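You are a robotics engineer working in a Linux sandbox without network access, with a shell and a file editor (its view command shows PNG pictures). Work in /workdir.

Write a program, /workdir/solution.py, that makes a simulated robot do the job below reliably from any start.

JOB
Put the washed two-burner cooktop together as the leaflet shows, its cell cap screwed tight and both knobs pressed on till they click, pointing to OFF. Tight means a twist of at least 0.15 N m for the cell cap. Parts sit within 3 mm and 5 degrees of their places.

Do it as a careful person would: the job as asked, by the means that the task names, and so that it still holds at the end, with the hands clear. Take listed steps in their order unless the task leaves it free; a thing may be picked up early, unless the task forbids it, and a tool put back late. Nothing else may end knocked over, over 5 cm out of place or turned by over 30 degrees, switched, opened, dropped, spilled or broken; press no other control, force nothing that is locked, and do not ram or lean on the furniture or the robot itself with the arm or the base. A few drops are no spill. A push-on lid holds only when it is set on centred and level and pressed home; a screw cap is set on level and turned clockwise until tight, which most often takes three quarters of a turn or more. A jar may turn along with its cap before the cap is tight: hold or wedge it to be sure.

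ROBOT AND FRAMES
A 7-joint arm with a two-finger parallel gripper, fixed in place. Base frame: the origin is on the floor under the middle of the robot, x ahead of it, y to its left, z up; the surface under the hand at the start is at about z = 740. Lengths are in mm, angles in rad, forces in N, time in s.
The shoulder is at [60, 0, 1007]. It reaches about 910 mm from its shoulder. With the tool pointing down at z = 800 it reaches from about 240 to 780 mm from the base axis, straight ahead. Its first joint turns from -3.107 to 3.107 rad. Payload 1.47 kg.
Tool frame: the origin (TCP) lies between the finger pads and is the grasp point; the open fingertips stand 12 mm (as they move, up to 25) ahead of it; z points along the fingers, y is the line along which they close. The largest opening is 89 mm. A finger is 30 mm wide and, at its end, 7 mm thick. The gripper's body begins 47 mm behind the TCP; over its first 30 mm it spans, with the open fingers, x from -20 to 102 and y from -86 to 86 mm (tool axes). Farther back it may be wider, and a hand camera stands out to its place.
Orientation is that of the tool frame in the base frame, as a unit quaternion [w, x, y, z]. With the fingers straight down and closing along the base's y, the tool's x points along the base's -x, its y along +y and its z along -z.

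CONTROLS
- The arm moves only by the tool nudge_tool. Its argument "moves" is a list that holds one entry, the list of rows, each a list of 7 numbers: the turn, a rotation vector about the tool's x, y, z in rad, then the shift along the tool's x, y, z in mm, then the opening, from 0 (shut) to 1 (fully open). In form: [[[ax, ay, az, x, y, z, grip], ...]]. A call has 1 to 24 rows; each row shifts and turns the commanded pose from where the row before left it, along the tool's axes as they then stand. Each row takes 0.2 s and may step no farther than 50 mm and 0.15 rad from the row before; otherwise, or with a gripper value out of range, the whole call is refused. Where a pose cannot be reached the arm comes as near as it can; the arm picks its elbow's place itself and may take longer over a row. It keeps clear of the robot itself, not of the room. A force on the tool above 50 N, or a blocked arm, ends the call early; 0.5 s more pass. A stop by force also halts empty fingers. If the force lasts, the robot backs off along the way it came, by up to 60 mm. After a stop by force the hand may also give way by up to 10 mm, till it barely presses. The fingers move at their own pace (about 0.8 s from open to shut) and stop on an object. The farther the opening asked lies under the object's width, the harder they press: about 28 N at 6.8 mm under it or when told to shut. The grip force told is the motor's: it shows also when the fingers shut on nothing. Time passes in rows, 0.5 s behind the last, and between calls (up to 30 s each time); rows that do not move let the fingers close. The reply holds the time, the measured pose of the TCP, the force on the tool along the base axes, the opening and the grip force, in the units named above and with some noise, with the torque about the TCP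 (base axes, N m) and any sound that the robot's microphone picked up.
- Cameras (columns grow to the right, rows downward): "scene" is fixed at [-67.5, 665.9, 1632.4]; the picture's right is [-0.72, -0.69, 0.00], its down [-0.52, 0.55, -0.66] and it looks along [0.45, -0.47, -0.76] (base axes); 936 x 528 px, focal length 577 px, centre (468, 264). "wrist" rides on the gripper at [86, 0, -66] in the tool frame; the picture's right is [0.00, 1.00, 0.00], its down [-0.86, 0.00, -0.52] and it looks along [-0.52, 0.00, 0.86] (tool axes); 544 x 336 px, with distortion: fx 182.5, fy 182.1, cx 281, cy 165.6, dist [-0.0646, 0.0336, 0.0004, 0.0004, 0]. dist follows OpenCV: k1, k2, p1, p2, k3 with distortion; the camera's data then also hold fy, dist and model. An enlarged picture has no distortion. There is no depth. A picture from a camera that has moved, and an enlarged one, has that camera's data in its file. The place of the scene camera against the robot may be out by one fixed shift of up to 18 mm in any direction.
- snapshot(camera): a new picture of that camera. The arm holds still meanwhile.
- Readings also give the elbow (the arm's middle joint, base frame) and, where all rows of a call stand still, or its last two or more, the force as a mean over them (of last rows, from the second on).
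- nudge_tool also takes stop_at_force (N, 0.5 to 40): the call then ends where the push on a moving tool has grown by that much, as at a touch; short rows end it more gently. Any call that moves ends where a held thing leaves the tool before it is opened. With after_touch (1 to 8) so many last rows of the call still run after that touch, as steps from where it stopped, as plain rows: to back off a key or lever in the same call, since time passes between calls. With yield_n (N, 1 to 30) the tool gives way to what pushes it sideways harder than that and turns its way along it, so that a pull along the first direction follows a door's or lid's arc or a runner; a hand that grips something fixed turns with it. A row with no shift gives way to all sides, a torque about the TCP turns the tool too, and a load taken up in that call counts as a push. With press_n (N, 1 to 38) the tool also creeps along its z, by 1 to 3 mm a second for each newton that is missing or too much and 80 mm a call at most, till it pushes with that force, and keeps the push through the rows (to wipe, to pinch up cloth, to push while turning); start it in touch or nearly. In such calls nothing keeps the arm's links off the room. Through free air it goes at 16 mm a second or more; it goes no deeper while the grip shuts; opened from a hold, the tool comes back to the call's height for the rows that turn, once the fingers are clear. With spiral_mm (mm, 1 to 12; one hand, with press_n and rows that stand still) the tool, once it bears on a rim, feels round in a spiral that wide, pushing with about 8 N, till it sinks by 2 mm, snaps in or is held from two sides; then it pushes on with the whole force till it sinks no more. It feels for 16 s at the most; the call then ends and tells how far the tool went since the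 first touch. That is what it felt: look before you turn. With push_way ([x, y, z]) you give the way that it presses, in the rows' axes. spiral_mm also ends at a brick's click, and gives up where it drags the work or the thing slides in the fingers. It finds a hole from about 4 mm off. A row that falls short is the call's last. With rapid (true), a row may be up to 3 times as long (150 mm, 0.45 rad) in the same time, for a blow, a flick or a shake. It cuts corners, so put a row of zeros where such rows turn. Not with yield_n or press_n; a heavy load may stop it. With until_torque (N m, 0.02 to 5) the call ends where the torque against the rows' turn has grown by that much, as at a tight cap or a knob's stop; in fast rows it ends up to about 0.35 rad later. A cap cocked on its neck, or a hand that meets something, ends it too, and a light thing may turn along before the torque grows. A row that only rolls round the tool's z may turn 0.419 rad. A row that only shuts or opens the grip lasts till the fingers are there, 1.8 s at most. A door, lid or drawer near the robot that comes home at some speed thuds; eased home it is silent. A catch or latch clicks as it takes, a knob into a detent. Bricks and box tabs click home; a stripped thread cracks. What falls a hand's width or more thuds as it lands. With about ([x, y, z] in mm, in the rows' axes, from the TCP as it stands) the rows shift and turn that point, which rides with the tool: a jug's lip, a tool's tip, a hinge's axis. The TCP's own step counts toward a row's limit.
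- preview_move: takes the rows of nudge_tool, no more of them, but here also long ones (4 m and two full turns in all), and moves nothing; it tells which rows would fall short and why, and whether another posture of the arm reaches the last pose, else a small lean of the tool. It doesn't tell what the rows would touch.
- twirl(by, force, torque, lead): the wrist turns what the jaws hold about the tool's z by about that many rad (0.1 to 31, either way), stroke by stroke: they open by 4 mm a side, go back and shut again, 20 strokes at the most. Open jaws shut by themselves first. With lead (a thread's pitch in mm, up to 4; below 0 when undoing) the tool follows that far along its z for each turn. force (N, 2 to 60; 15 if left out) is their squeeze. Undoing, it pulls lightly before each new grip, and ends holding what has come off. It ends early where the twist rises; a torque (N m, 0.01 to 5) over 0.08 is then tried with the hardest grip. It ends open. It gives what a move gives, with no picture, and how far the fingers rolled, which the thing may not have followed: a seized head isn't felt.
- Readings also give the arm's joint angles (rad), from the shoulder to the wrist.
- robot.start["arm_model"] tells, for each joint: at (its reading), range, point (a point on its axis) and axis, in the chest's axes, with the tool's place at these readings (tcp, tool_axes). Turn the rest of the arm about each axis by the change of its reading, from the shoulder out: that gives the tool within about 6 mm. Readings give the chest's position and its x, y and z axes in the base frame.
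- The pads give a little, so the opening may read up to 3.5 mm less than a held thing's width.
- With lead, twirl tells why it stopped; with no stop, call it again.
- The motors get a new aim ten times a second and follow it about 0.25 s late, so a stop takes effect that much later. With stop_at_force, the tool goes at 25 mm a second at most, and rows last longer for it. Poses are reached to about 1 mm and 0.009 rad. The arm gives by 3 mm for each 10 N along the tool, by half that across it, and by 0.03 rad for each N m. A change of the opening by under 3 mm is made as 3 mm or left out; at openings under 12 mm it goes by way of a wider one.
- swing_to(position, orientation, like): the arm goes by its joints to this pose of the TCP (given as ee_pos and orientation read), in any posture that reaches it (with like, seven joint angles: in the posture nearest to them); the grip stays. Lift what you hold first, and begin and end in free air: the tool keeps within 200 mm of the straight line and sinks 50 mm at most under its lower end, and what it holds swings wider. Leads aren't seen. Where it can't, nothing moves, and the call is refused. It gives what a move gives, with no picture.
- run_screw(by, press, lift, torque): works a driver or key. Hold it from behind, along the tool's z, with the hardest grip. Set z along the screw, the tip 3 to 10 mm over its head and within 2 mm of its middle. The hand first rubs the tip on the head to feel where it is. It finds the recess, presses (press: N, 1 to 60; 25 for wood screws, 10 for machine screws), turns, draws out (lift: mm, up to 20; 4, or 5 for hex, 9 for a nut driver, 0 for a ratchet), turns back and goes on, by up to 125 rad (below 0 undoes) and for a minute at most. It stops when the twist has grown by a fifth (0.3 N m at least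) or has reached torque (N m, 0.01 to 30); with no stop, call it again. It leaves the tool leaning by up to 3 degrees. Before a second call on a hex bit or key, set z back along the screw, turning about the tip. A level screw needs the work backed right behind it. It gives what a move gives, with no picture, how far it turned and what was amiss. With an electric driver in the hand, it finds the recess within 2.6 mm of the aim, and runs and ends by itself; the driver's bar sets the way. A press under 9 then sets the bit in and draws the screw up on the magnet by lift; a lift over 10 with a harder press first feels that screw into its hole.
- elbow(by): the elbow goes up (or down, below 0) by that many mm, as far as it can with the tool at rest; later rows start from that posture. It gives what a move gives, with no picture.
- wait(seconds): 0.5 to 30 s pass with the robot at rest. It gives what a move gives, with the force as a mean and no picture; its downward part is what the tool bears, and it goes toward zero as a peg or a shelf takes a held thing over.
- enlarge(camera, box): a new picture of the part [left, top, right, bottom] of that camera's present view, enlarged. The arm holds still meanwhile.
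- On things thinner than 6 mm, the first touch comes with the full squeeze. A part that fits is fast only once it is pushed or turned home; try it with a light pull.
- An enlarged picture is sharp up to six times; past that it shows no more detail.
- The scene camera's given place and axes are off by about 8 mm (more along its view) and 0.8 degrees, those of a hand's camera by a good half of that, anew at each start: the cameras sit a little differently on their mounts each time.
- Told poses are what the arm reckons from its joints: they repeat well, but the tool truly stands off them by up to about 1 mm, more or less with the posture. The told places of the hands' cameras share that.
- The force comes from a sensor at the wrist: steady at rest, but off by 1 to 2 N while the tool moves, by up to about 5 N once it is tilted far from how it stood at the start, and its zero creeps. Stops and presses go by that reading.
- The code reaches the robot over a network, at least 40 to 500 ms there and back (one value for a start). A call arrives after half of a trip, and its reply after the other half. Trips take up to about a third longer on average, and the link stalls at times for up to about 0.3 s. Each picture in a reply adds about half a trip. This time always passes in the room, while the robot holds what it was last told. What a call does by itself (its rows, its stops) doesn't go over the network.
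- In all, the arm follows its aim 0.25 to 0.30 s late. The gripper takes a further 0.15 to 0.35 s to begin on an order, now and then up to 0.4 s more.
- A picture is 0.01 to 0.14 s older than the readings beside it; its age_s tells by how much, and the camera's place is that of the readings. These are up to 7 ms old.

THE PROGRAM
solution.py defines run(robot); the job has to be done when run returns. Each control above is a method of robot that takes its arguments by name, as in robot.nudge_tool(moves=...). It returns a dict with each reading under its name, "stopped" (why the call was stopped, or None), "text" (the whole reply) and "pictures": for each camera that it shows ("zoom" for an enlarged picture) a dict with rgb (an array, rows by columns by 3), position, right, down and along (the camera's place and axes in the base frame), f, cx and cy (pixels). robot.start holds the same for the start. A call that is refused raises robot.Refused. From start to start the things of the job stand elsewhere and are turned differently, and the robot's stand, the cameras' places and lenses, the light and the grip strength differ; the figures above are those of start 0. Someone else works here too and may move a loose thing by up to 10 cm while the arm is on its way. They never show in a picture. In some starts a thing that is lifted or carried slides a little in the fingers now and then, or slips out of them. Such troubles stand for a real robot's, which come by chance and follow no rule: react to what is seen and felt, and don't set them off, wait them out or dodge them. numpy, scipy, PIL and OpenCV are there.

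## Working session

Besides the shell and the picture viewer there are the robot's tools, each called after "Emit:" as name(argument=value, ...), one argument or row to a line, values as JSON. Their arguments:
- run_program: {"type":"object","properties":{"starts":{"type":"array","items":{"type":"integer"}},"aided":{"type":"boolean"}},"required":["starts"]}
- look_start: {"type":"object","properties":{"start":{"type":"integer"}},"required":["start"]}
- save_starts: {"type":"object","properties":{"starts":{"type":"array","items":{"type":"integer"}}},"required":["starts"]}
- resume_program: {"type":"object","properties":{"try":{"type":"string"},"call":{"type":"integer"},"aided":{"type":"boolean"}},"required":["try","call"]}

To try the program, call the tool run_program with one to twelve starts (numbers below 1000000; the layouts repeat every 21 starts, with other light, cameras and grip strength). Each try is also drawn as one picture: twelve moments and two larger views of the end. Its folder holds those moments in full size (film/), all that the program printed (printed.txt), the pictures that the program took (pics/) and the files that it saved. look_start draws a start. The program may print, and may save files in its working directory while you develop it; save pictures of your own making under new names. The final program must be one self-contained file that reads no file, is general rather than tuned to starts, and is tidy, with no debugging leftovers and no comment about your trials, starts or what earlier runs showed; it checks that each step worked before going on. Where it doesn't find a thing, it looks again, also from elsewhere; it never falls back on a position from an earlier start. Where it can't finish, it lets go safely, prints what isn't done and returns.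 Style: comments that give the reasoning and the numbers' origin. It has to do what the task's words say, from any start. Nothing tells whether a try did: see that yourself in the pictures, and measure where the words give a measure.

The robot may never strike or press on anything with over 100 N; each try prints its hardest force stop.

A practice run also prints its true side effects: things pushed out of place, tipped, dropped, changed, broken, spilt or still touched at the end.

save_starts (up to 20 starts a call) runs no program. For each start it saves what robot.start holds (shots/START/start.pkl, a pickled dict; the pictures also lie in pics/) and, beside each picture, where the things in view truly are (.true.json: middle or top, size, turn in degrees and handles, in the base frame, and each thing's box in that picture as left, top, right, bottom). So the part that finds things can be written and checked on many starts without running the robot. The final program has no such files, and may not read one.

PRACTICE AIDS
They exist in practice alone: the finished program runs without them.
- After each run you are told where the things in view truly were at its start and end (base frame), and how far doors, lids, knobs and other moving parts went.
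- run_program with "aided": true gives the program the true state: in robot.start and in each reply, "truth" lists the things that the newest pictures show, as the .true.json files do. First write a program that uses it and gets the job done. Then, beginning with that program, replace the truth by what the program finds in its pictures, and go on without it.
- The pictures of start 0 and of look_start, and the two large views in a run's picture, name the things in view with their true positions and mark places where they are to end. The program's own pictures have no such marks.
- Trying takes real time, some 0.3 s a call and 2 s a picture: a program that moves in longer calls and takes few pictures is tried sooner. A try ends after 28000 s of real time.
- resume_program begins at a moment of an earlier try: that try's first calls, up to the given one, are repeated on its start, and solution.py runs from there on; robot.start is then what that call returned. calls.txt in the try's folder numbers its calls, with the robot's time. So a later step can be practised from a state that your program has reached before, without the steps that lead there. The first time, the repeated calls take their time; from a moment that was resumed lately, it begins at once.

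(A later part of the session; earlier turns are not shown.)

```bash
cd /workdir && cat src/d_room.py src/e_eyes.py
```

```text
# ------------------------------------------------------- what stands where

DECK_Z = TABLE_Z + 75.0
# Fixtures in the cooktop's own axes (x to the back, where OFF is), as measured in pictures.
FIXTURES = {"large socket": (15, 150, 0), "small socket": (15, -150, 0), "holder": (95, 0, 0),
            "left spindle": (-108, 40, 0), "right spindle": (-108, -40, 0)}
BODY = (np.array([-145.0, -275, -75]), np.array([145.0, 275, 0]))
# Its gas inlet, and the leaflet that leans back behind it, in two steps.
SURROUNDINGS = [(np.array([40.0, -305, -60]), np.array([130.0, -275, -15])),
                (np.array([205.0, -250, -75]), np.array([450.0, 250, 40])),
                (np.array([260.0, -250, -75]), np.array([450.0, 250, 195]))]
PART_COUNTS = {"cell": 1, "cap": 1, "drip ring": 2, "large cup": 1, "small cup": 1, "large ring": 1,
               "small ring": 1, "large cover": 1, "small cover": 1, "pot stand": 2, "knob": 2}


class Thing:
    """A part or fixture and where it was last seen."""

    def __init__(self, kind, pose, fitted=False):
        self.kind, self.shape, self.pose, self.fitted = kind, SHAPES[kind], pose, fitted
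        self.large = self.shape.radius > 50  # an open ring, within which other things can stand
        self.doubtful = False                # it may have fallen or been moved since

    def middle(self):
        return carry(self.pose, self.shape.middle)

    def overlaps(self, other):
        small, large = sorted((self.shape.radius, other.shape.radius))
        distance = apart(self.pose, other.pose)
        within = (self.large or other.large) and distance + small < 80
        return distance < small + large - 6 and not within

    def coincides(self, other):
        """Are the two readings of one thing? Parts that stack or nest keep their middles 7 mm apart."""
        limit = 8 if self.kind == other.kind else 6 * (self.large == other.large)
        return np.linalg.norm(self.middle() - other.middle()) < limit

    def patches(self):
        """Clusters of points whose outlines, seen from above, cover it."""
        if self.large:
            return carry(self.pose, self.shape.upper[:, :3])[:, None] + 2.5 * np.array([X, Y, -X, -Y])
        return [carry(self.pose, self.shape.skin)]


class Room:
    """The cooktop, its fixtures and the parts: all that the hand has to keep clear of."""

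    def __init__(self):
        self.cooktop = None
        self.fixtures = {}
        self.parts = []
        self.first_places = []  # where the parts stood at first; all between them is table

    def set_cooktop(self, places):
        """Lays the cooktop's axes through the seen places of its sockets and holder."""
        own = np.array([FIXTURES[name] for name in places], float)
        seen = np.array(list(places.values()))
        a, b = ((p - p.mean(0))[:, :2] @ [1, 1j] for p in (own, seen))
        axes = turn(Z * np.angle((b * a.conj()).sum()))
        self.cooktop = frame(seen.mean(0) - axes @ own.mean(0), axes)
        self.fixtures = {name: Thing(name if name in SHAPES else "spindle", self.cooktop @ frame(place), True)
                         for name, place in FIXTURES.items()}
        return np.abs(carry(self.cooktop, own) - seen)[:, :2].max()

    def things(self):
        return [*self.fixtures.values(), *self.parts]

    def of_kind(self, kind):
        return [part for part in self.parts if part.kind == kind]

    def loose_round(self, pose, reach):
        """The loose parts that come within reach mm of a pose, nearest first."""
        gaps = [(apart(part.pose, pose) - part.shape.radius, part) for part in self.parts if not part.fitted]
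        return [part for gap, part in sorted(gaps, key=lambda pair: pair[0]) if gap < reach]

    def take_in(self, hits):
        """Takes in what the first look round showed; where readings of a place differ, the best-backed wins."""
        readings = []
        for kind, fit in sorted(hits, key=lambda hit: -hit[1].evidence):
            thing = Thing(kind, fit.pose)
            if not any(thing.overlaps(other) for other in readings):
                readings.append(thing)
                if len(self.of_kind(kind)) < PART_COUNTS[kind]:
                    self.parts.append(thing)
        self.first_places = [at(part.pose).copy() for part in self.parts]

    def table(self):
        return self.cooktop[2, 3] + BODY[0][2]

    def over_deck(self, points):
        return (np.abs(carry(np.linalg.inv(self.cooktop), points)[..., :2]) < BODY[1][:2]).all(-1)

    def inland(self, point):
        """How far a point lies within the part of the table on which things were seen to stand."""
        outline = cv2.convexHull(np.float32([*self.first_places, at(self.cooktop)])[:, :2].copy())
        return cv2.pointPolygonTest(outline, (float(point[0]), float(point[1])), True)

    def at_leaflet(self, point):
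        local, (low, high) = carry(np.linalg.inv(self.cooktop), point), SURROUNDINGS[1]
        return local[0] > low[0] - 10 and low[1] < local[1] < high[1]

    def blinds(self):
        return [(self.cooktop, BODY[0] + 1, BODY[1] - 1)] if self.cooktop is not None else []

    def strays(self, view, kind):
        """The places in a view where a part of this kind may lie, likeliest first: there its
        colour has edges that run all ways and belong to no known thing."""
        shape, step = SHAPES[kind], 4
        uv = np.dstack(np.meshgrid(*(np.arange(0.0, n, step) + 1.5 for n in view.size)))
        deck = view.on_level(uv, self.cooktop[2, 3] + 5)
        ground = np.where(self.over_deck(deck)[..., None], deck, view.on_level(uv, self.table() + 5))
        points = ground.reshape(-1, 3)
        back = np.linalg.inv(self.cooktop)
        in_view = view.sees(points) & ~crosses_box(carry(back, points), carry(back, at(view.camera)), *SURROUNDINGS[2])
        # Only the deck and the green top count, with what lies within their outline.
        top = cv2.erode(np.uint8(self.over_deck(deck) | (excess(sample(view.rgb, uv), 1, 0) > 0.03)), np.ones((3, 3)))
        if top.any():
            cv2.fillConvexPoly(top, cv2.convexHull(cv2.findNonZero(top)), 1)
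        free = cv2.erode(top * np.float32(in_view.reshape(top.shape)), np.ones((3, 3)))
        free = cv2.resize(free, tuple(map(int, view.size)), interpolation=cv2.INTER_NEAREST)
        for thing in self.things():
            for pixel in view.project(view.edges(thing.shape, thing.pose)[0]):
                cv2.circle(free, tuple(map(int, pixel)), int(4 * view.scale(at(thing.pose))) + 1, 0, -1)
        free *= cv2.dilate(view.paints[..., np.unique(shape.paint)].max(2), np.ones((5, 5)))
        field = view.field * (free * (np.linalg.norm(view.field, axis=2) > 0.6))[..., None]
        size = max(shape.radius, shape.height / 2) * view.scale(np.median(points, 0))
        disc = cv2.getStructuringElement(cv2.MORPH_ELLIPSE, (2 * int(1.1 * size) + 1,) * 2).astype(np.float32)
        total, one_way = (cv2.filter2D(image, -1, disc, borderType=cv2.BORDER_CONSTANT)
                          for image in (np.linalg.norm(field, axis=2), field))
        score = cv2.GaussianBlur(total - np.linalg.norm(one_way, axis=2), (0, 0), size / 3) / size
        peaks = np.argwhere((score > 1.5) & (score == cv2.dilate(score, np.ones((int(size) | 1,) * 2))))
        return [view.on_level(np.array([col, row], float), ground[row // step, col // step, 2] + shape.height / 2)
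                for row, col in sorted(peaks, key=lambda peak: -score[tuple(peak)])[:4]]


class Relief:
    """A height map of the room, and copies of it in which everything is grown sideways by a margin."""
    CELL, CORNER, SIZE = 2.0, np.array([-200, -1000]), np.array([650, 1000])

    def __init__(self, room, but=None):
        patches = [patch for thing in room.things() if thing is not but for patch in thing.patches()]
        patches += [carry(room.cooktop, np.array(list(itertools.product(*zip(*box))))) for box in [BODY, *SURROUNDINGS]]
        self.maps = {0: np.full(self.SIZE[::-1], room.table(), np.float32)}
        for patch in sorted(patches, key=lambda patch: patch[:, 2].max()):
            cv2.fillConvexPoly(self.maps[0], cv2.convexHull(self.cells(patch)), float(patch[:, 2].max()))

    def cells(self, points):
        return np.clip(np.round((points[..., :2] - self.CORNER) / self.CELL), 0, self.SIZE - 1).astype(np.int32)

    def under(self, points, margin=0):
        """The height of the tallest thing within a margin round each point."""
        if margin not in self.maps:
            disc = cv2.getStructuringElement(cv2.MORPH_ELLIPSE, (2 * round(margin / self.CELL) + 1,) * 2)
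            self.maps[margin] = cv2.dilate(self.maps[0], disc)
        cells = self.cells(points)
        return self.maps[margin][cells[..., 1], cells[..., 0]]

    def lifts(self, points, gap):
        """How far each set of points has to rise to pass everything by a gap above and 14 mm aside."""
        return (self.under(points, 14) + gap - points[..., 2]).max(-1)

    def depth(self, points, margin):
        return (self.under(points, margin) - points[..., 2]).max()

    def crowding(self, tool, widths):
        """What it costs to bring the hand to a pose along its axis: nothing with 12 mm of room on all sides,
        and endless where it runs into something. The map is too coarse to tell 4 mm at the fingertips."""
        way = [backed(tool, by) for by in (0, 20, 45, 70)]
        points = swept(way, np.vstack([hand_points(width) for width in widths]))
        if self.depth(points, 0) > 4 or self.depth(swept(way, HOUSING), 4) > -2:
            return np.inf
        return sum(cost for margin, cost in ((0, 30), (2, 12), (6, 2), (8, 1.5), (12, 1.5))
                   if self.depth(points, margin) > -0.5)


# --------------------------------------------------- finding and measuring

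LOOK_DOWN = 0.54  # the lean at which the hand camera looks straight down
# Bearing and radius of the table patches that are searched, each about 380 x 600 mm.
STATIONS = [(0, 270), (0.7, 330), (1.15, 520), (1.2, 760), (0.85, 700), (0.5, 720),
            (-0.5, 720), (-0.85, 700), (-1.2, 760), (-1.15, 520), (-0.7, 330)]
# Fixture, roll, lean and distance of the tool, and what else is in view from there.
CALIBRATION_VIEWS = [
    ("large socket", 0, 0, 200, ["small socket"]), ("large socket", 0, 0, 60, []),
    ("large socket", 1.3, 0.5, 80, []), ("large socket", 2.7, 0, 60, []),
    ("holder", 1.5, 0, 130, ["small socket"]), ("holder", 0, 0, 55, []),
    ("small socket", -2.7, 0, 60, []), ("small socket", -1.3, 0.5, 80, []), ("small socket", 0, 0, 60, [])]
GOOD_MATCH = 0.42  # in close pictures the right shape scores 0.5 to 0.9, a wrong one about 0.3


class Scout:
    """Moves the hand about the room and finds out where things are."""

    def __init__(self, robot):
        self.robot = robot
        self.arm = Arm(robot)
        self.room = Room()

    def report(self, *things):  # DEV
        pass  # DEV

    def travel(self, goal):
        """Takes the empty hand to a pose, on the lowest level that clears everything on the way."""
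        arm = self.arm
        level = Arm.path(arm.aim, goal, 12.0)
        points = swept(level, hand_points(arm.opening * MAX_OPENING))
        lifts = Relief(self.room).lifts(points, 12)
        if apart(arm.aim, goal) > 40:  # a part may have been moved unseen, so it also clears the tallest of them
            lifts = np.maximum(lifts, self.room.table() + SHAPES["pot stand"].height + 8 - points[..., 2].min(1))
        height = max(pose[2, 3] + lift for pose, lift in zip(level, lifts))
        if not arm.follow(arm.route(goal, height), in_free_air=True):
            raise Trouble(f"the arm did not get to where it was sent ({arm.reply['stopped'] or 'out of reach'})")

    def look_from(self, point, roll, distance):
        """Points the open hand at a place from above, with the camera rolled round from the outer side."""
        axes = pointing_down(bearing(point) + roll, 0.15)
        pose = pulled_in(frame(point - distance * axes[:, 2], axes))
        lift = Relief(self.room).lifts(swept([pose], hand_points(MAX_OPENING)), 12)[0]
        self.arm.opening = 1.0
        self.travel(pulled_in(shifted(pose, max(lift, 0.0) * Z)))
        self.arm.rest()

    def straighten(self):
        """Lifts the hand clear and gives the arm its plain posture again."""
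        arm = self.arm
        side, radius, height = polar(arm.aim)[:3]
        arm.move(pulled_in(shifted(arm.aim, max(0.0, 1020 - height) * Z)))
        arm.unwind(from_polar(side, np.clip(radius, 300, 420), 1060, 0, 0, 0))

    def look_at(self, pose, radius, height):
        view = self.arm.look_at(pose, radius, height)
        if view is None:
            raise Trouble("the place is out of the camera's view")
        view.blinds += self.room.blinds()
        return view

    def find_cooktop(self):
        """Looks for the triangle that the two sockets and the cell holder make. The camera may sit
        nearer or farther than told, which shows in the triangle's size."""
        arm, room = self.arm, self.room
        arm.camera_error = np.eye(4)
        arm.unwind(frame([430, 0, 1100], pointing_down(0, LOOK_DOWN)))
        names = ["large socket", "small socket", "holder"]
        seen = {nearer: {name: [] for name in names} for nearer in range(-24, 25, 8)}
        for x, y, half in [(540, 0, 290), (540, 130, 190), (540, -130, 190), (460, 0, 290), (620, 0, 290)]:
            arm.move(frame([x - 110, y, 1100 if half > 200 else 1030], pointing_down(0, LOOK_DOWN)))
            view = arm.look(np.array([(x + a * 0.6 * half, y + b * half, DECK_Z) for a in (-1, 1) for b in (-1, 1)]))
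            trios = []
            for nearer, places in seen.items():
                view.camera = view.told @ frame(nearer * Z)
                for name, fit in spot(view, names, DECK_Z, most=4, least=0.3):
                    places[name].append(at(fit.pose))
                trios += [(nearer, dict(zip(names, trio))) for trio in itertools.product(*places.values())]
            if trios:
                nearer, trio = min(trios, key=lambda option: room.set_cooktop(option[1]))
                self.report("triangle", nearer, room.set_cooktop(trio), at(room.cooktop))
                if room.set_cooktop(trio) < 7:
                    arm.camera_error = frame(nearer * Z)
                    return
        raise Trouble("the cooktop was not found")

    def sight_fixtures(self, twist):
        """Pictures of the sockets and the holder from all sides, as (name, view)."""
        arm, fixtures = self.arm, self.room.fixtures
        sightings = []
        for name, roll, lean, distance, also in CALIBRATION_VIEWS:
            target = at(fixtures[name].pose) + 10 * Z
            axes = pointing_down(bearing(target) + roll * twist, lean)
            arm.move(frame(target - distance * axes[:, 2], axes), in_free_air=True)
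            arm.rest()
            sightings += [(seen, arm.look_at(fixtures[seen].pose, 40, 18)) for seen in [name] + also]
        return [(name, view) for name, view in sightings if view is not None]

    def calibrate(self, sightings):
        """Finds how the camera truly sits on the hand: only with the right pose do views of the
        fixtures from all sides agree. That also fixes the cooktop's place. False if they don't agree."""
        arm, room = self.arm, self.room
        arm.set_mount([view for _, view in sightings])

        def unpack(values):
            return frame(values[:3], turn(values[3:6] / 100)), room.cooktop @ upright(values[6:9], values[9] / 100)

        def errors(values, points):
            error, cooktop = unpack(values)
            terms = [values[:6] / [8, 8, 16, 1, 1, 1], [(cooktop[2, 3] - DECK_Z) / 0.7]]
            for name, view, point in points:
                camera = shifted(view.told, -arm.camera_shift) @ error
                miss = carry(np.linalg.inv(camera) @ cooktop, FIXTURES[name] + 12 * Z) - point
                ray = point / np.linalg.norm(point)
                # Across the line of sight a fit is good to 0.25 mm, along it to 1 % of the distance.
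                terms += [(miss - ray * (miss @ ray)) / 0.25, [miss @ ray / (0.01 * np.linalg.norm(point))]]
            return np.concatenate(terms)

        for reach, depths in ((20, (-14, -7, 0, 7, 14)), (8, (-5, 0, 5)), (3, (0,)), (2, (0,))):
            points = []
            for name, view in sightings:
                view.camera = arm.calibrated(view.told)
                poses = [shifted(room.fixtures[name].pose, depth * view.camera[:3, 2]) for depth in depths]
                fit = best_of(fit_resting(view, name, pose, reach, give=max(4, reach / 2)) for pose in poses)
                if fit.match > GOOD_MATCH:
                    points.append((name, view, carry(np.linalg.inv(view.camera), at(fit.pose) + 12 * Z)))
            best = least_squares(errors, np.zeros(10), args=(points,), loss="soft_l1")
            arm.camera_error, cooktop = unpack(best.x)
            room.set_cooktop({name: carry(cooktop, np.array(place)) for name, place in FIXTURES.items()})
        self.report("calibration", best.x[:6], at(room.cooktop), 100 * yaw_of(room.cooktop), len(points), np.median(np.abs(best.fun)), np.abs(best.fun).max(), arm.camera_shift, at(arm.mount))
        return len(points) >= 8 and np.median(np.abs(best.fun)) < 0.45

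    def get_bearings(self):
        for twist in (1.0, 0.85, 0.7):
            self.find_cooktop()
            if self.calibrate(self.sight_fixtures(twist)):
                return
            self.straighten()
        raise Trouble("the views of the cooktop do not agree")

    def scan(self, point, roll=0.0, size=1.0):
        """Looks down on a patch of the table, 380 x 600 mm times size; None if the arm can't."""
        side, radius = polar(frame(point))[:2]
        # The fingers hide the view on their side, so the patch lies mostly on the camera's.
        radius = max(radius - 100 * size * np.cos(roll), 260)
        pose = frame(SHOULDER * [1, 1, 0] + radius * heading(side) + (TABLE_Z + 460 * size - 110) * Z,
                     pointing_down(side + roll, LOOK_DOWN))
        self.arm.opening = 1.0
        try:
            self.travel(pulled_in(pose))
        except Trouble:
            self.straighten()
            return None
        patch = upright([*point[:2], TABLE_Z], side)
        view = self.arm.look(carry(patch, size * np.array([(190 * a, 300 * b, 0) for a in (-1, 1) for b in (-1, 1)])))
        if view is not None:
            view.blinds += self.room.blinds()
            self.report("scan", "-", point, roll, size, self.arm.reply["elbow"], view)
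        return view

    def stations(self):
        return [SHOULDER + radius * heading(side) for side, radius in STATIONS]

    def survey(self):
        views = [view for view in map(self.scan, self.stations()) if view]
        self.room.take_in([hit for view in views for hit in spot(view, PART_COUNTS, self.room.table())])
        self.report("survey", [(p.kind, at(p.pose)[:2].round(1)) for p in self.room.parts])

    def locate(self, kind, point):
        """The part that lies near a point, any way up, from close pictures of two sides; or None."""
        shape, views = SHAPES[kind], []
        reach = 18 + 0.4 * shape.radius
        for roll in (1.6, -1.6, 0, 2.4, -2.4):
            try:
                self.look_from(point, roll, 100 + 1.2 * shape.radius)
                view = self.look_at(frame(point - shape.middle), shape.radius + reach, shape.height)
            except Trouble:
                self.straighten()
                continue
            if view.sees(point - shape.middle + shape.skin).mean() > 0.7:
                views.append(view)
            if len(views) == 2:
                break
        else:
            return None
        fit = fit_tumbled(views, kind, point, reach)
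        if fit.match < 0.6:  # its outline may be plainer from the other side
            fit = max(fit, fit_tumbled(views[::-1], kind, point, reach), key=lambda fit: fit.evidence)
        self.report("locate", kind, carry(fit.pose, shape.middle), tilt_of(fit.pose), fit.match, fit.evidence, point, views[0], fit)
        self.report("locate2", kind, views[1], fit)
        part = Thing(kind, fit.pose)
        known = any(part.coincides(other) for other in self.room.things())
        return part if fit.match > GOOD_MATCH and fit.evidence > 12 and not known else None

    def guesses(self, view, kind):
        """Places in a view that are worth a close look: first where such a part seems to stand, then to lie."""
        room, shape = self.room, SHAPES[kind]
        for _, fit in spot(view, [kind], room.table()):
            yield carry(fit.pose, shape.middle)
        for place in room.strays(view, kind):
            fit = fit_tumbled([view], kind, place, 0.6 * shape.radius + 6)
            # One picture tells the direction well and the distance badly, so take that from the ground.
            middle = carry(fit.pose, shape.middle)
            level = room.cooktop[2, 3] if room.over_deck(middle) else room.table()
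            self.report("guess", kind, place, middle, tilt_of(fit.pose), fit.match, fit.evidence)
            if fit.match > 0.38:
                yield view.on_level(view.project(middle), np.clip(middle[2], level + 8, level + 75))

    def look_for(self, kind, scans, view=None):
        """Scans till a part of this kind turns up that isn't known yet; False if none does."""
        large = SHAPES[kind].radius > 50
        ruled_out = [part.middle() for part in self.room.parts
                     if part.kind == kind or (part.large == large and not part.fitted)]
        for view in filter(None, itertools.chain([view], (self.scan(*scan) for scan in scans))):
            for point in self.guesses(view, kind):
                fresh = all(np.linalg.norm((point - other)[:2]) > 12 for other in ruled_out)
                if fresh and not self.room.at_leaflet(point):
                    part = self.locate(kind, point)
                    if part:
                        self.room.parts.append(part)
                        return True
                    ruled_out.append(point)
        return False

    def take_stock(self, lost):
        """Looks again for a part that has fallen or been moved, and for any that it knocked on its way."""
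        room = self.room
        room.parts.remove(lost)
        view = self.scan(lost.middle(), 0, 1.0 if lost.large else 0.75)
        missing = [lost]
        for part in room.parts:
            if view and not part.fitted and view.sees(carry(part.pose, part.shape.skin)).mean() > 0.9:
                fit = fit_resting(view, part.kind, part.pose, 4.0)
                self.report("stock", part.kind, at(fit.pose) - at(part.pose), fit.match)
                if fit.match < GOOD_MATCH:
                    missing.append(part)
        room.parts = [part for part in room.parts if part not in missing]
        for part in missing:
            near = [(part.middle(), roll, size) for roll, size in ((2.4, 0.9), (-1.4, 0.6), (0, 1.0), (1.4, 1.0))]
            self.look_for(part.kind, near + self.whole_table(), view)

    def whole_table(self):
        """Scans that cover the table and the cooktop from both sides."""
        points = self.stations() + [at(self.room.fixtures[name].pose) for name in ("small socket", "large socket")]
        return [(point, roll) for roll in (0, 2.4) for point in points]

    def find(self, kind):
        """The loose parts of a kind; if none is known, one is searched for."""
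        def loose():
            return [part for part in self.room.of_kind(kind) if not part.fitted]

        if not loose() and not self.look_for(kind, self.whole_table()):
            raise Missing(f"no loose {kind} was found")
        return loose()

    def measure(self, thing, reach):
        """Fits a resting thing in a close picture and takes over its pose. False if its place
        is in view and it isn't there; at the cooktop's foot the camera may see too little to tell."""
        view = self.look_at(thing.pose, thing.shape.radius + reach + 3, thing.shape.height)
        fit = fit_resting(view, thing.kind, thing.pose, reach)
        self.report("measure", thing.kind, at(fit.pose), yaw_of(fit.pose), at(fit.pose) - at(thing.pose), fit.match, view, fit)
        if fit.match > GOOD_MATCH and fit.seen > 0.25:
            thing.pose = fit.pose
            return True
        return view.edges(thing.shape, thing.pose)[2] < 0.35
```

```bash
cd /workdir && cat src/f_grasp.py src/g_hand.py
```

```text
# ------------------------------------------------------------ ways to hold

class Fitting:
    """How a part is held and seated. Heights on the part count from its foot.

    width: between the pads. tip: the fingertips' height. gap: room for each
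    finger on the way down. band: the height of its widest band. seat: its
    foot's height over the deck when home. entry: how far above home it first
    meets its seat. short: how far above home the lowering ends. side: the
    tilt at which it can lie on its side; a disc can't.
    """

    def __init__(self, width, tip, gap, band, seat, entry, short=0, side=None):
        self.width, self.tip, self.gap, self.band = width, tip, gap, band
        self.seat, self.entry, self.short, self.side = seat, entry, short, side


FITTINGS = {
    "cell": Fitting(26, 28, 12, 28, -33, 42, short=22, side=1.57),  # it sinks below the fingers' reach
    "cap": Fitting(42, 3, 10, 11, 5.7, 12, side=1.57),              # on top of its thread
    "drip ring": Fitting(50, 2.5, 8.5, None, 0, 18),                # by the collar round its hole
    "large cup": Fitting(56, 14, 9, 26, 2, 16, side=1.4),
    "small cup": Fitting(44, 18, 9, 26, 2, 16, side=1.4),
    "large ring": Fitting(60, 3, 9, 11, 28, 6),
    "small ring": Fitting(48, 3, 9, 11, 28, 6),
    "large cover": Fitting(58, 5.5, 9, 9.5, 39, 6),
    "small cover": Fitting(46, 5.5, 9, 9.5, 39, 6),
    "pot stand": Fitting(5, 46, 12, None, 0, 17),
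    "knob": Fitting(14, 10.5, 10, 3.5, 1.5, 12.5, short=7, side=2.1),  # it stops on its catch
}
MAX_LEAN = 1.05  # any farther, and the wrist comes down to the table


class Grasp:
    """A way to hold a part: `held` is its pose in the tool frame."""

    def __init__(self, held, width, gap, final=True):
        self.held, self.width, self.opening = held, width, width + 2 * gap
        self.final = final  # False if it only serves to stand the part where it can be had better
        self.lying = None   # its pose over a level at the origin, if it is to be laid down as it lay

    def tool(self, part_pose):
        return part_pose @ np.linalg.inv(self.held)


def pinch(width, tip, gap, yaw, lean=0.0, offset=0.0, final=True):
    """A grasp from above. The fingers close level, and lean about their closing line;
    leaning ones hold by their lower corner, which is set on the part's axis."""
    axes = pointing_down(yaw, lean)
    corner = np.array([-15 * np.sign(lean), 0, fingertip(width)])
    touch = corner * [min(abs(lean) / 0.3, 0.85), 1, 1]
    position = offset * heading(yaw) - (axes @ touch) * [1, 1, 0] + (tip - (axes @ corner)[2]) * Z
    return Grasp(np.linalg.inv(frame(position, axes)), width, gap, final)


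def landing(part, grasp):
    """The best way to put a held part down: a cost, and its pose over a level at the origin.

    A part that was picked up on its head can't be turned all the way before the
    hand meets the table. A disc is let go at a tilt and a little high: from under
    1.2 rad it falls the right way. A taller part would topple back, so it is laid
    on its side, to be stood up from there.
    """
    tool, side = np.linalg.inv(grasp.held), FITTINGS[part.kind].side
    hinge = tool[:3, 1] * [1, 1, 0] / np.linalg.norm(tool[:2, 1])
    tilts = np.arange(-44, 45) * 0.05

    def lowest(points):
        return (np.outer(np.cos(tilts), points[:, 2]) + np.outer(np.sin(tilts), np.cross(hinge, points)[:, 2])).min(1)

    def beyond(limit):
        return 200 * np.maximum(np.abs(tilts) - limit, 0)

    foot = lowest(part.shape.skin)
    fall = np.maximum(foot + 1 - lowest(carry(tool, hand_points(grasp.width))), 0)
    cost = 40 * np.abs(tilts) + beyond(0.7 if side else 1.2) + 0.8 * fall
    if side:
        cost = np.minimum(cost, 70 + 10 * np.abs(np.abs(tilts) - side) + beyond(side) + 3 * fall)
    cost += 1000 * (lowest(-tool[None, :3, 2]) < np.cos(MAX_LEAN))
    best = cost.argmin()
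    return cost[best], frame((fall - foot)[best] * Z, turn(hinge * tilts[best]))


def turning_grasps(part):
    """Grasps across the widest band of a tipped part, with a level closing line to turn it up about."""
    width, band = 2 * part.shape.radius, carry(part.pose, FITTINGS[part.kind].band * Z)
    axis = part.pose[:3, 2]
    ground = carry(part.pose, part.shape.skin)[:, 2].min()
    yaws = np.arctan2(axis[1], axis[0]) + np.arange(0, 2 * np.pi, np.pi if abs(axis[2]) < 0.995 else np.pi / 8)
    for yaw, lean in itertools.product(yaws, np.linspace(-0.75, MAX_LEAN, 13)):
        axes, options = pointing_down(yaw, lean), []
        for along, depth in itertools.product((-13, -10, -5, 0, 5, 10, 13), (2, 4, 8, 13)):  # the band on the pad
            tool = frame(band - axes @ [along, 0, fingertip(width) - depth], axes)
            if carry(tool, hand_points(width))[:, 2].min() > ground + 1.5:
                grasp = Grasp(np.linalg.inv(tool) @ part.pose, width, 9, final=False)
                options.append((25 + landing(part, grasp)[0] - min(depth, 15 - abs(along)), grasp))
        if options:
            yield min(options, key=lambda option: option[0])


def shifting_grasps(part):
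    """Grasps across a tipped part from any side. They only get it out of a tight corner."""
    skin = carry(part.pose, part.shape.skin)
    foot = np.array([*part.middle()[:2], skin[:, 2].min()])
    for yaw in np.arange(24) * np.pi / 12:
        along, across = ((skin - foot) @ pointing_down(yaw))[:, :2].T
        width, middle = np.ptp(across), (across.max() + across.min()) / 2
        first, second = along[across < across.min() + 1].mean(), along[across > across.max() - 1].mean()
        base = frame(foot + pointing_down(yaw) @ [(first + second) / 2, middle, 0])
        if width < 68:
            for lean, offset in itertools.product((0, 0.3, 0.6, 0.9), (-8, 0, 8)):
                grasp = pinch(width, 2, 9, yaw, lean, offset, final=False)
                grasp.held, grasp.lying = grasp.held @ np.linalg.inv(base) @ part.pose, shifted(part.pose, -foot)
                yield 0.5 * abs(first - second) + 0.4 * abs(offset), grasp  # pads that bear askew would turn it


def upright_grasps(part):
    """The grasps from the part's upper side, each with what it costs over the plain one."""
    fitting = FITTINGS[part.kind]
    plain = (fitting.width, fitting.tip, fitting.gap)
    leans = np.arange(-5, 15) * 0.06
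    yaws = bearing(at(part.pose)) - yaw_of(part.pose) + np.arange(-10, 11) * 0.25
    if part.kind == "pot stand":  # by the middle of a prong
        return [(5 * abs(lean), pinch(*plain, k * np.pi / 2, lean, offset))
                for k in range(4) for offset in (60, -60) for lean in leans[:16:5]]
    if part.kind != "knob":
        return [(abs(lean), pinch(*plain, yaw, lean)) for yaw in yaws for lean in leans]
    # A knob is pressed on by its fin's faces, upright and with the pointer toward the camera.
    # Failing that it is first moved: by its fin's faces or ends, or by the low skirt.
    by_fin = [(14, 0), (14, np.pi), (34, np.pi / 2), (34, -np.pi / 2)]
    return ([(0, pinch(*plain, 0))]
            + [(20, pinch(width, fitting.tip, 9, yaw, lean, final=False)) for width, yaw in by_fin for lean in leans]
            + [(28, pinch(38, 1.5, 9, yaw, lean, final=False)) for yaw in yaws for lean in leans])


def grasps_for(part):
    tilt = tilt_of(part.pose)
    grasps = upright_grasps(part) if tilt < 0.8 or part.large else []
    if tilt > 0.3 and not part.large:
        grasps += turning_grasps(part)
        detour = min((cost for cost, _ in grasps), default=0) + 35  # worth it only where the others would touch
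        grasps += [(detour + cost, grasp) for cost, grasp in shifting_grasps(part)]
    return grasps


# ---------------------------------------------------------------- handling

class Handler(Scout):
    """Picks parts up, carries them and puts them down."""

    def __init__(self, robot):
        super().__init__(robot)
        self.load = None  # (part, grasp) while something is held
        self.tried = []   # tool poses used for the step in work, so that a new attempt differs

    def choose(self, part, options):
        """Of (cost, grasp, pose of the part): one in reach, with the hand upright and room round it.
        Gives its grasp and pose, or None twice."""
        relief, rated = Relief(self.room, part), []
        for cost, grasp, pose in options:
            tool = grasp.tool(pose)
            if lean_of(tool) < MAX_LEAN + 0.05 and within_reach(tool) and within_reach(backed(tool)):
                cost += relief.crowding(tool, (grasp.opening, grasp.width))
                if np.isfinite(cost):
                    rated.append((cost + 10 * lean_of(tool) + 0.4 * abs(polar(tool)[5]), tool, grasp, pose))

        def repeats(tool):
            return sum(apart(tool, tried) < 30 and tool[:3, 0] @ tried[:3, 0] > 0.9 for tried in self.tried)

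        for _ in range(min(20, len(rated))):
            rated.sort(key=lambda option: option[0] + 6 * repeats(option[1]))
            cost, tool, grasp, pose = rated.pop(0)
            self.tried.append(tool)
            if self.arm.can_follow(self.arm.route(backed(tool), 900), [tool]):
                self.report("chosen", part.kind, polar(tool), grasp.final, cost, _ + 1)
                return grasp, pose
        return None, None

    def choose_grasp(self, wanted):
        """A part and how to hold it: the wanted one or, where that is hemmed in, a neighbour that is to make way."""
        neighbours = self.room.loose_round(wanted.pose, wanted.shape.radius + 90)
        for part in [wanted] + [part for part in neighbours if part is not wanted]:
            grasp, _ = self.choose(part, [(cost, grasp, part.pose) for cost, grasp in grasps_for(part)])
            if grasp:
                grasp.final &= part is wanted
                return part, grasp
        raise Trouble(f"the hand cannot get to the {wanted.kind}")

    def choose_place(self, options):
        part, grasp = self.load
        _, pose = self.choose(part, [(cost, grasp, pose) for cost, pose in options])
        if pose is None:
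            raise Trouble(f"the hand cannot get to where the {part.kind} has to go")
        return pose

    def pick(self, wanted):
        arm = self.arm
        if abs(arm.reply["joint angles"][2]) > 1.0:  # the upper arm has wound itself up
            self.straighten()
        part, grasp = self.choose_grasp(wanted)
        arm.opening = grasp.opening / MAX_OPENING
        self.travel(backed(grasp.tool(part.pose)))
        arm.rest()
        part.doubtful = True  # till it is in the fingers
        if not self.measure(part, 9):
            raise Trouble(f"the {part.kind} is not where it was")
        tool = grasp.tool(part.pose)
        if abs(polar(tool)[5] - polar(arm.aim)[5]) > 0.5:
            part.doubtful = False
            raise Trouble(f"the {part.kind} has been turned")
        arm.move(backed(tool, 55))
        arm.move(tool, 5, stop_at_force=6)
        if (at(tool) - at(arm.pose)) @ tool[:3, 2] > 3.5:
            raise Trouble(f"the fingers did not get down to the {part.kind}")
        if not self.measure(part, 5):
            raise Trouble(f"the {part.kind} is not between the fingers")
        arm.settle(grasp.tool(part.pose), 1.0)
        arm.grip(0)
        self.report("shut", arm.width, arm.reply["grasp_force"], arm.force, arm.reply["elbow"])
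        slack = 3.5 if grasp.lying is None else grasp.width - 10  # the pads give a little; a tipped part may turn
        if abs(arm.width - grasp.width + 0.5) > slack:
            width = arm.width
            arm.grip(grasp.opening)
            raise Trouble(f"the fingers shut to {width:.0f} mm on the {part.kind}")
        # The fingers have centred it between them.
        planned, grasp.held = grasp.held, np.linalg.inv(arm.pose) @ part.pose
        grasp.held[1, 3] = planned[1, 3]
        if not arm.move(shifted(arm.aim, 15 * Z), 5, stop_at_force=15):
            arm.grip(grasp.opening)
            raise Trouble(f"the {part.kind} did not come up with the fingers")
        self.load, part.doubtful = (part, grasp), False

    def holding(self):
        """Is anything between the fingers, once they have had time to shut on nothing?"""
        self.arm.rest()
        return self.arm.width > 2.5

    def check_hold(self):
        """Measures how the part sits in the fingers; False if no fit is good. Between flat pads
        it slides along them and swings about the closing line."""
        part, grasp = self.load
        if not self.holding():
            raise Trouble(f"the {part.kind} has left the fingers")
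        view = self.look_at(self.arm.pose @ grasp.held, 1.2 * part.shape.radius + 10, part.shape.height)
        pose, axes = view.tool @ grasp.held, view.tool[:3, :3].T
        spins = axes if part.shape.period else axes[1:2]
        fit = refine([view], part.shape, pose, axes, spins)
        swings = np.arange(-16, 17) * 0.08 if part.large else np.arange(-4, 5) * 0.08
        swung = [spun(pose, axes[1] * swing, carry(view.tool, 15 * Z)) for swing in swings]
        for start in search(view, part.shape, swung, grid(15, 1.0, axes[::2]), 0.7 + part.shape.radius / 100, most=8):
            rival = refine([view], part.shape, start, axes, spins, reach=2 + part.shape.radius / 50)
            if rival.match > fit.match + 0.03:
                fit = rival
        held = np.linalg.inv(view.tool) @ fit.pose
        self.report("in hand", part.kind, at(held) - at(grasp.held), turn_of(held[:3, :3] @ grasp.held[:3, :3].T), fit.match, self.arm.width, view, fit)
        if fit.match > GOOD_MATCH:
            grasp.held = held
        return fit.match > GOOD_MATCH

    def course(self, goal, gap):
        """Tool poses that carry the held part a gap above whatever lies below,
        by the curve on which a fall would do least harm."""
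        arm = self.arm
        part, grasp = self.load
        relief = Relief(self.room, part)
        skin = carry(grasp.held, part.shape.skin)
        straight = [arm.aim] + Arm.path(arm.aim, goal, 14.0)
        bow = np.outer(np.sin(np.linspace(0, np.pi, len(straight))), np.cross(Z, at(goal) - at(arm.aim)))
        routes = []
        for bulge in (0, 0.15, -0.15, 0.3, -0.3, 0.45, -0.45):
            poses = [shifted(pose, bulge * by) for pose, by in zip(straight, bow)]
            if bulge and not all(self.room.inland(at(pose)) > -20 and within_reach(pose) for pose in poses[2:-2]):
                continue
            places = np.array([at(pose) for pose in poses])
            lifts = relief.lifts(swept(poses, np.vstack([skin, hand_points(grasp.width)])), gap)
            lifts[[0, -1]] = np.maximum(lifts[[0, -1]], 0)
            along = np.r_[0, np.cumsum(np.linalg.norm(np.diff(places[:, :2], axis=0), axis=1))]
            heights = (places[:, 2] + lifts - 2 * np.abs(along[:, None] - along)).max(1)  # ramps of 2 in 1
            poses = [arm.aim, *(pulled_in(shifted(p, (h - p[2, 3]) * Z)) for p, h in zip(poses, heights)), goal]
            # The harm grows with the height of the fall and with the unevenness of the ground.
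            points = np.array([carry(pose, skin) for pose in poses])
            ground = relief.under(points)
            harm = points[..., 2].min(1) + ground.max(1) - 2 * ground.min(1) + 15
            steps = np.linalg.norm(np.diff([at(pose) for pose in poses], axis=0), axis=1)
            routes.append(((harm[1:] + harm[:-1]) @ steps, poses))
        _, poses = min(routes, key=lambda route: route[0])
        return [pose for a, b in zip(poses, poses[1:]) for pose in Arm.path(a, b, 25)]

    def convey(self, pose, gap=15.0):
        """Carries the held part to a pose. It feels its way, since the part may have slid and
        hang lower, or something may have been moved into the way; after a touch it goes high."""
        arm = self.arm
        part, grasp = self.load
        for height in (gap, gap + SHAPES["pot stand"].height):
            self.report("convey", height)
            if arm.follow(self.course(grasp.tool(pose), height), in_free_air=True, stop_at_force=9):
                return
            why = arm.reply["stopped"] or "out of reach"
            self.report("NOTE stop", why[:70], at(arm.pose), arm.force)
            if not self.holding():
                raise Trouble(f"the {part.kind} has slipped out of the fingers")
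            for other in [other for other in self.room.loose_round(arm.pose, 200) if other is not part][:1]:
                other.doubtful = True
            arm.move(shifted(arm.aim, 15 * Z), 5, stop_at_force=9)
            self.check_hold()
        raise Trouble(f"the {part.kind} was held up on its way ({why})")

    def let_go(self, pose):
        part, grasp = self.load
        self.arm.grip(grasp.opening)
        part.pose, self.load = pose, None
        self.arm.move(pulled_in(backed(self.arm.aim)), 20)
        self.arm.rest()

    def free_places(self, part):
        """The best few places on the table for a part: with room round them, near, well in reach
        and away from the table's edge, over which it could roll."""
        relief, around = Relief(self.room, part), grid(200, 5)
        distances, rated = np.linalg.norm(around, axis=1), []
        for pair in itertools.combinations_with_replacement(self.room.first_places, 2):
            place = upright(np.mean(pair, 0) * [1, 1, 0] + self.room.table() * Z)
            room = distances[relief.under(at(place) + around) > place[2, 3] + 1].min(initial=200) - part.shape.radius
            cost = 0.3 * max(0, 70 - room) + 3 * max(0, 20 - room) + 0.1 * max(0, 80 - self.room.inland(at(place)))
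            rated.append((cost + abs(polar(place)[1] - 480) / 25 + apart(place, self.arm.pose) / 40, place))
        return sorted(rated, key=lambda option: option[0])[:12]

    def set_down(self):
        """Puts the held part on a free place of the table, as nearly upright as it can."""
        arm = self.arm
        part, grasp = self.load
        known = self.check_hold()
        rest = landing(part, grasp)[1] if grasp.lying is None else grasp.lying
        options = []
        for (cost, place), yaw in itertools.product(self.free_places(part), np.arange(20) * np.pi / 10):
            pose = place @ upright((0, 0, 0), yaw) @ rest
            if part.kind != "knob" or abs(wrap(yaw_of(pose) - bearing(at(pose)))) < 2.5:  # for the next grasp
                options.append((cost, pose))
        pose = self.choose_place(options)
        gap = 15.0 if known else 1.5 * part.shape.radius
        self.convey(shifted(pose, gap * Z), gap)
        known = self.check_hold()
        fall = carry(pose, part.shape.skin)[:, 2].min() - self.room.table()
        arm.move(grasp.tool(shifted(pose, 6 * Z)), 5, stop_at_force=5)
        arm.move(grasp.tool(shifted(pose, -3 * Z * (fall < 0.5))), 1.5, stop_at_force=4)
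        self.report("set down", at(pose), tilt_of(pose), fall, at(arm.pose) - at(grasp.tool(pose)), polar(arm.pose))
        self.let_go(pose)
        if tilt_of(pose) > 0.01 or fall > 3 or not known:
            part.doubtful = True
        else:
            part.pose = upright([*at(pose)[:2], self.room.table()], yaw_of(pose))
```

```bash
cd /workdir && cat src/h_job.py; cat dev/t_debug.py; cat dev/sum.py; cat dev/sub.py
```

```text
# --------------------------------------------------------------------- job

STEPS = [("cell", "holder"), ("cap", "holder"),
         ("drip ring", "large socket"), ("drip ring", "small socket"),
         ("large cup", "large socket"), ("small cup", "small socket"),
         ("large ring", "large socket"), ("small ring", "small socket"),
         ("large cover", "large socket"), ("small cover", "small socket"),
         ("pot stand", "large socket"), ("pot stand", "small socket"),
         ("knob", "left spindle"), ("knob", "right spindle")]
ATTEMPTS = 15  # for each step; turning a part up from its head alone takes three


class Job(Handler):
    """Seats the parts in the leaflet's order and checks them."""

    def __init__(self, robot):
        super().__init__(robot)
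        self.done = {}  # step: (part, seat)

    def lower(self, seat):
        """Lowers the held part into its seat. If it catches on the rim a second time, it feels round for the hole."""
        arm = self.arm
        part, grasp = self.load
        fitting = FITTINGS[part.kind]
        for attempt in range(3):
            if not self.check_hold():
                raise Trouble(f"the {part.kind} sits oddly in the fingers")
            home = grasp.tool(seat)
            above, down = shifted(home, (fitting.entry + 2) * Z), home[2, 3] + fitting.short
            arm.move(above, 6, stop_at_force=8)
            arm.settle(above, 0.45)
            self.report("above", at(arm.pose) - at(home), arm.force)
            arm.move(shifted(arm.aim, (down - 3 - arm.aim[2, 3]) * Z), 1.5, stop_at_force=7)
            self.report("down", at(arm.pose) - at(home), arm.force, str(arm.reply["stopped"])[:30])
            if attempt and arm.pose[2, 3] > down + 2.2 and self.holding():
                arm.follow([arm.aim] * 3, press_n=9, spiral_mm=3, push_way=(-arm.aim[2, :3]).tolist())
                self.report("NOTE spiral", at(arm.pose) - at(home), arm.force, str(arm.reply["stopped"])[:70])
            if arm.pose[2, 3] < down + 2.2:
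                return
            arm.move(shifted(arm.aim, (above[2, 3] + 10 - arm.aim[2, 3]) * Z), 8)
        raise Trouble(f"the {part.kind} does not go into its seat")

    def press(self, home, clicks):
        """Presses a knob on till it clicks. The arm gives 3 mm for each 10 N, so it is aimed past home."""
        arm = self.arm
        for force in (22, 30, 38):
            if not self.holding():
                break
            arm.move(shifted(arm.aim, (home[2, 3] - 0.4 * force - 4 - arm.aim[2, 3]) * Z), 1.0, stop_at_force=force)
            self.report("press", force, at(arm.pose) - at(home), arm.force, arm.clicks - clicks, str(arm.reply["stopped"])[:30])
            if arm.clicks > clicks:
                return
        raise Trouble("the knob did not click")

    def twirl_cap(self, cap, **how):
        """Takes the cap anew, upright, and turns it; gives the twirl's reply."""
        arm = self.arm
        grasp = pinch(42, 6, 8, bearing(at(cap.pose)) - yaw_of(cap.pose))
        tool = grasp.tool(cap.pose)
        arm.opening = grasp.opening / MAX_OPENING
        self.travel(backed(tool, 40))
        arm.move(tool, 5, stop_at_force=6)
        reply = arm.note(self.robot.twirl(force=25, **how))
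        self.report("twirl", reply["fingers rolled"], reply["stopped"], at(arm.pose) - at(tool), [l for l in reply["text"].split("\n") if "heard" in l])
        arm.grip(grasp.opening)
        arm.move(backed(tool), 20)
        arm.rest()
        return reply

    def screw(self, cap, seat):
        """Turns the cap down its 3 mm thread to twice the twist that counts as tight. A cocked cap
        takes that twist too, but stays high; it is turned back and started afresh."""
        home = shifted(seat, -FITTINGS["cap"].seat * Z)
        for _ in range(3):
            reply = self.twirl_cap(cap, by=20, torque=0.3, lead=3)
            tight = "torque asked" in (reply["stopped"] or "")
            if self.seated(cap, home):
                if tight:
                    return home
            else:
                cap.pose = seat
                self.twirl_cap(cap, by=-abs(reply["fingers rolled"]) - 1, lead=-3)
        raise Trouble("the cap does not go tight")

    def sits(self, part, seat):
        """The job allows 3 mm and 5 degrees; the picture is good to 0.5 mm and 1 degree."""
        part.pose = seat
        above = FITTINGS["cell"].entry if part.kind == "cell" else -1.0
        view = self.look_at(seat, part.shape.radius + 9, part.shape.height)
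        fit = fit_resting(view, part.kind, seat, 6, above=above)
        tipped = refine([view], part.shape, fit.pose, (X, Y, Z), (X, Y), above)
        self.report("measure", part.kind, at(fit.pose), yaw_of(fit.pose), at(fit.pose) - at(seat), fit.match, "tipped", tilt_of(tipped.pose), tipped.pose[2, 3] - seat[2, 3], tipped.match - fit.match, view, fit)
        pose = tipped.pose if tipped.match > fit.match + 0.08 else fit.pose
        twist = abs(wrap(yaw_of(pose) - yaw_of(seat), part.shape.period)) if part.shape.period else 0.0
        return (fit.match > GOOD_MATCH and fit.seen > 0.25 and np.linalg.norm(at(pose) - at(seat)) < 2.6
                and max(twist, tilt_of(pose)) < np.radians(4))

    def inspect(self, part, seat, rolls=(0, 1.5)):
        """Goes to look at a seat, from a second side if the first look leaves doubt."""
        for roll in rolls:
            self.look_from(at(seat) + part.shape.height * Z, roll, 60 + part.shape.radius)
            if self.sits(part, seat):
                return True
        return False

    def seated(self, part, seat):
        return self.sits(part, seat) or self.inspect(part, seat, rolls=(1.5, -1.5))

    def install(self, step):
        """One attempt at a step. It may end with the part merely stood where it can be had better."""
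        kind, fixture = step
        fitting = FITTINGS[kind]
        # The stands' prongs point at the corners; a knob's pointer points to the back, at OFF.
        yaw = yaw_of(self.room.cooktop) + (np.pi / 4 if kind == "pot stand" else 0)
        seat = upright(at(self.room.fixtures[fixture].pose) + fitting.seat * Z, yaw)
        # Of two alike, one that lies on the cooktop is in the way and comes first.
        part = min(self.find(kind), key=lambda part: apart(part.pose, seat) - 10 * part.middle()[2])
        self.pick(part)
        grasp = self.load[1]
        if not grasp.final:
            self.set_down()
            return
        turns = np.arange(0, 2 * np.pi - 0.01, part.shape.period or 0.2)
        end = self.choose_place([(0, seat @ upright(fitting.short * Z, yaw)) for yaw in turns])
        seat = shifted(end, -fitting.short * Z)
        try:
            self.convey(shifted(seat, (fitting.entry + 16) * Z))
            clicks = self.arm.clicks
            self.lower(seat)
            if kind == "knob":
                self.press(grasp.tool(seat), clicks)
        except Trouble:
            # A part that has slipped out over its seat may have dropped in; a knob has to click.
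            if kind == "knob" or self.holding() or apart(self.arm.pose @ grasp.held, seat) > 25:
                raise
        self.let_go(seat)
        part.doubtful = True  # till it is seen on its seat
        if not self.seated(part, seat):
            raise Trouble(f"the {kind} does not sit on its seat")
        if kind == "cap":
            seat = self.screw(part, seat)
        part.fitted, part.doubtful, self.tried = True, False, []
        self.done[step] = part, seat

    def review(self):
        """Looks over the parts that were seated earlier, but for those that lie under another."""
        for index, step in reversed(list(enumerate(STEPS))):
            covered = any(later in self.done and later[1] == step[1] and later[0] != "pot stand"
                          for later in STEPS[index + 1:])
            if step not in self.done or covered:
                continue
            part, seat = self.done[step]
            if not self.room.loose_round(seat, part.shape.radius) and not self.inspect(part, seat):
                self.report("NOTE", step, "has left its seat")
                del self.done[step]
                part.fitted = False
                self.take_stock(part)

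    def recover(self):
        """After trouble: stands what is still held on the table; what has fallen has to be looked for."""
        arm = self.arm
        if self.load and self.holding():
            arm.move(shifted(arm.aim, 15 * Z), 5, stop_at_force=9)
            self.set_down()
        elif self.load:
            part, grasp = self.load
            part.pose = arm.pose @ grasp.held
            self.load, part.doubtful = None, True
        self.straighten()

    def next_step(self):
        return next((step for step in STEPS if step not in self.done), None)

    def assemble(self):
        attempts = collections.Counter()
        trouble, upset, unchecked = "the parts do not stay in place", False, False
        while attempts[self.next_step()] < ATTEMPTS:
            attempts[self.next_step()] += 1
            try:
                if upset:
                    self.recover()
                    upset = False
                for part in self.room.parts[:]:
                    if part.doubtful and part in self.room.parts:
                        self.take_stock(part)
                if unchecked or not self.next_step():
                    self.review()
                    unchecked = False
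                if not self.next_step():
                    return
                self.install(self.next_step())
            except Missing:
                raise
            except (Trouble, self.robot.Refused) as error:
                self.report("TROUBLE", error, at(self.arm.pose), self.arm.width)
                trouble, upset = str(error), True
                # What went wrong near the cooktop may have unseated something there.
                unchecked |= apart(self.arm.pose, self.room.cooktop) < 400 and self.arm.pose[2, 3] > DECK_Z
        raise Trouble(trouble)

    def withdraw(self):
        """Lets go of anything that is still held, where it can stand, and lifts the hand clear."""
        arm = self.arm
        try:
            if self.load:
                self.recover()
        except (Trouble, self.robot.Refused):
            if self.load:
                arm.move(shifted(arm.aim, -150 * Z), 4, stop_at_force=5)
                self.let_go(arm.pose @ self.load[1].held)
        arm.move(pulled_in(shifted(arm.aim, max(0.0, 1050 - arm.aim[2, 3]) * Z)))


def run(robot):
    job = Job(robot)
    try:
        job.get_bearings()
        job.survey()
        job.assemble()
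        print("The cooktop is put together.")
    except (Trouble, robot.Refused) as trouble:
        left = ", ".join(f"{kind} on the {fixture}" for kind, fixture in STEPS if (kind, fixture) not in job.done)
        print(f"Stopped: {trouble}. Not done: {left or 'the last check'}.")
    job.withdraw()


import pickle, time as _time, traceback
np.set_printoptions(precision=2, suppress=True, linewidth=200)
_log = open('log.txt', 'w'); _views = []
def _report(self, *things):
    words = []
    view = [t for t in things if isinstance(t, View)]; fit = [t for t in things if isinstance(t, Fit)]
    for t in things:
        if isinstance(t, (View, Fit)): continue
        words.append(f"{t:.2f}" if isinstance(t, float) else str(t).replace('\n', ' | '))
    if view:
        v = view[0]; n = len(_views)
        _views.append(dict(tag=things[0], kind=things[1], rgb=v.rgb, f=v.focal, centre=v.centre, told=v.told, camera=v.camera, tool=v.tool, blinds=v.blinds, pose=fit[0].pose if fit else None))
        pickle.dump(_views[-1], open(f'v{n:03d}.pkl', 'wb'))
        words.append(f"[v{n}]")
    _log.write(f"{self.arm.reply['time_s']:.0f}s " + ' '.join(words) + '\n'); _log.flush()
Scout.report = _report
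_note = Arm.note; _stat = dict(low=2000, j3=0)
def _noted(self, reply, aim=None):
    t = reply['text']; j = reply['joint angles']
    _stat['low'] = min(_stat['low'], reply['elbow'][2]); _stat['j3'] = max(_stat['j3'], abs(j[2]))
    for l in t.split('\n'):
        if 'leant' in l or 'blocked' in l or 'passed its limit' in l or 'thud' in l or 'crack' in l:
            _log.write(f"{reply['time_s']:.0f}s NOTE reply {l[:90]} {reply['ee_pos']}\n")
    return _note(self, reply, aim)
Arm.note = _noted
_run = run
def run(robot):
    t = _time.time()
    try:
        _run(robot)
    except KeyboardInterrupt:
        print('time cap')
    except Exception:
        _log.write(traceback.format_exc()); print(traceback.format_exc()[-600:])
    _log.write(f'real {_time.time()-t:.0f} cpu {_time.process_time():.0f} {_stat}\n'); _log.flush()
import sys,glob,re
for d in sorted(glob.glob('/workdir/runs/'+sys.argv[1]+'*')):
    print('==',d.split('/')[-1])
    L=open(d+'/log.txt').read().split('\n'); ms={}
    for l in L:
        w=l.split(' ')
        if len(w)<2: continue
        if w[1] in('calibration','TROUBLE','twirl','press','NOTE') or w[0]=='real' or 'Error' in l: print(l[:260])
        m=re.match(r'\d+s (measure|in hand) ([a-z ]+) \[.*\] (\d\.\d\d)',l)
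        if m:
            ms.setdefault(m.group(2),[]).append(float(m.group(3)))
            if m.group(1)=='in hand':
                a=re.findall(r'\[([^\]]*)\]',l); p=[float(x) for x in a[0].split()]; r=[float(x) for x in a[1].split()]
                if max(map(abs,p))>1.2 or max(map(abs,r))>0.025: print(l[:200])
        if w[1]=='chosen' and (float(w[-2])>28 or int(w[-1])>1): print(l)
        if w[1] in('locate','set','Traceback') : print(l[:200])
    print('min match',{k:min(v) for k,v in ms.items()}, 'scans',sum(' scan ' in l for l in L),'downs',sum(' down ' in l for l in L))
def sub(f,a,b):
    f='/workdir/src/'+f; s=open(f).read(); assert s.count(a)==1,(f,a,s.count(a)); open(f,'w').write(s.replace(a,b))
def between(f,a,b,new):
    f='/workdir/src/'+f; s=open(f).read(); i=s.index(a); j=s.index(b,i) if b else len(s); open(f,'w').write(s[:i]+new+s[j:])
```

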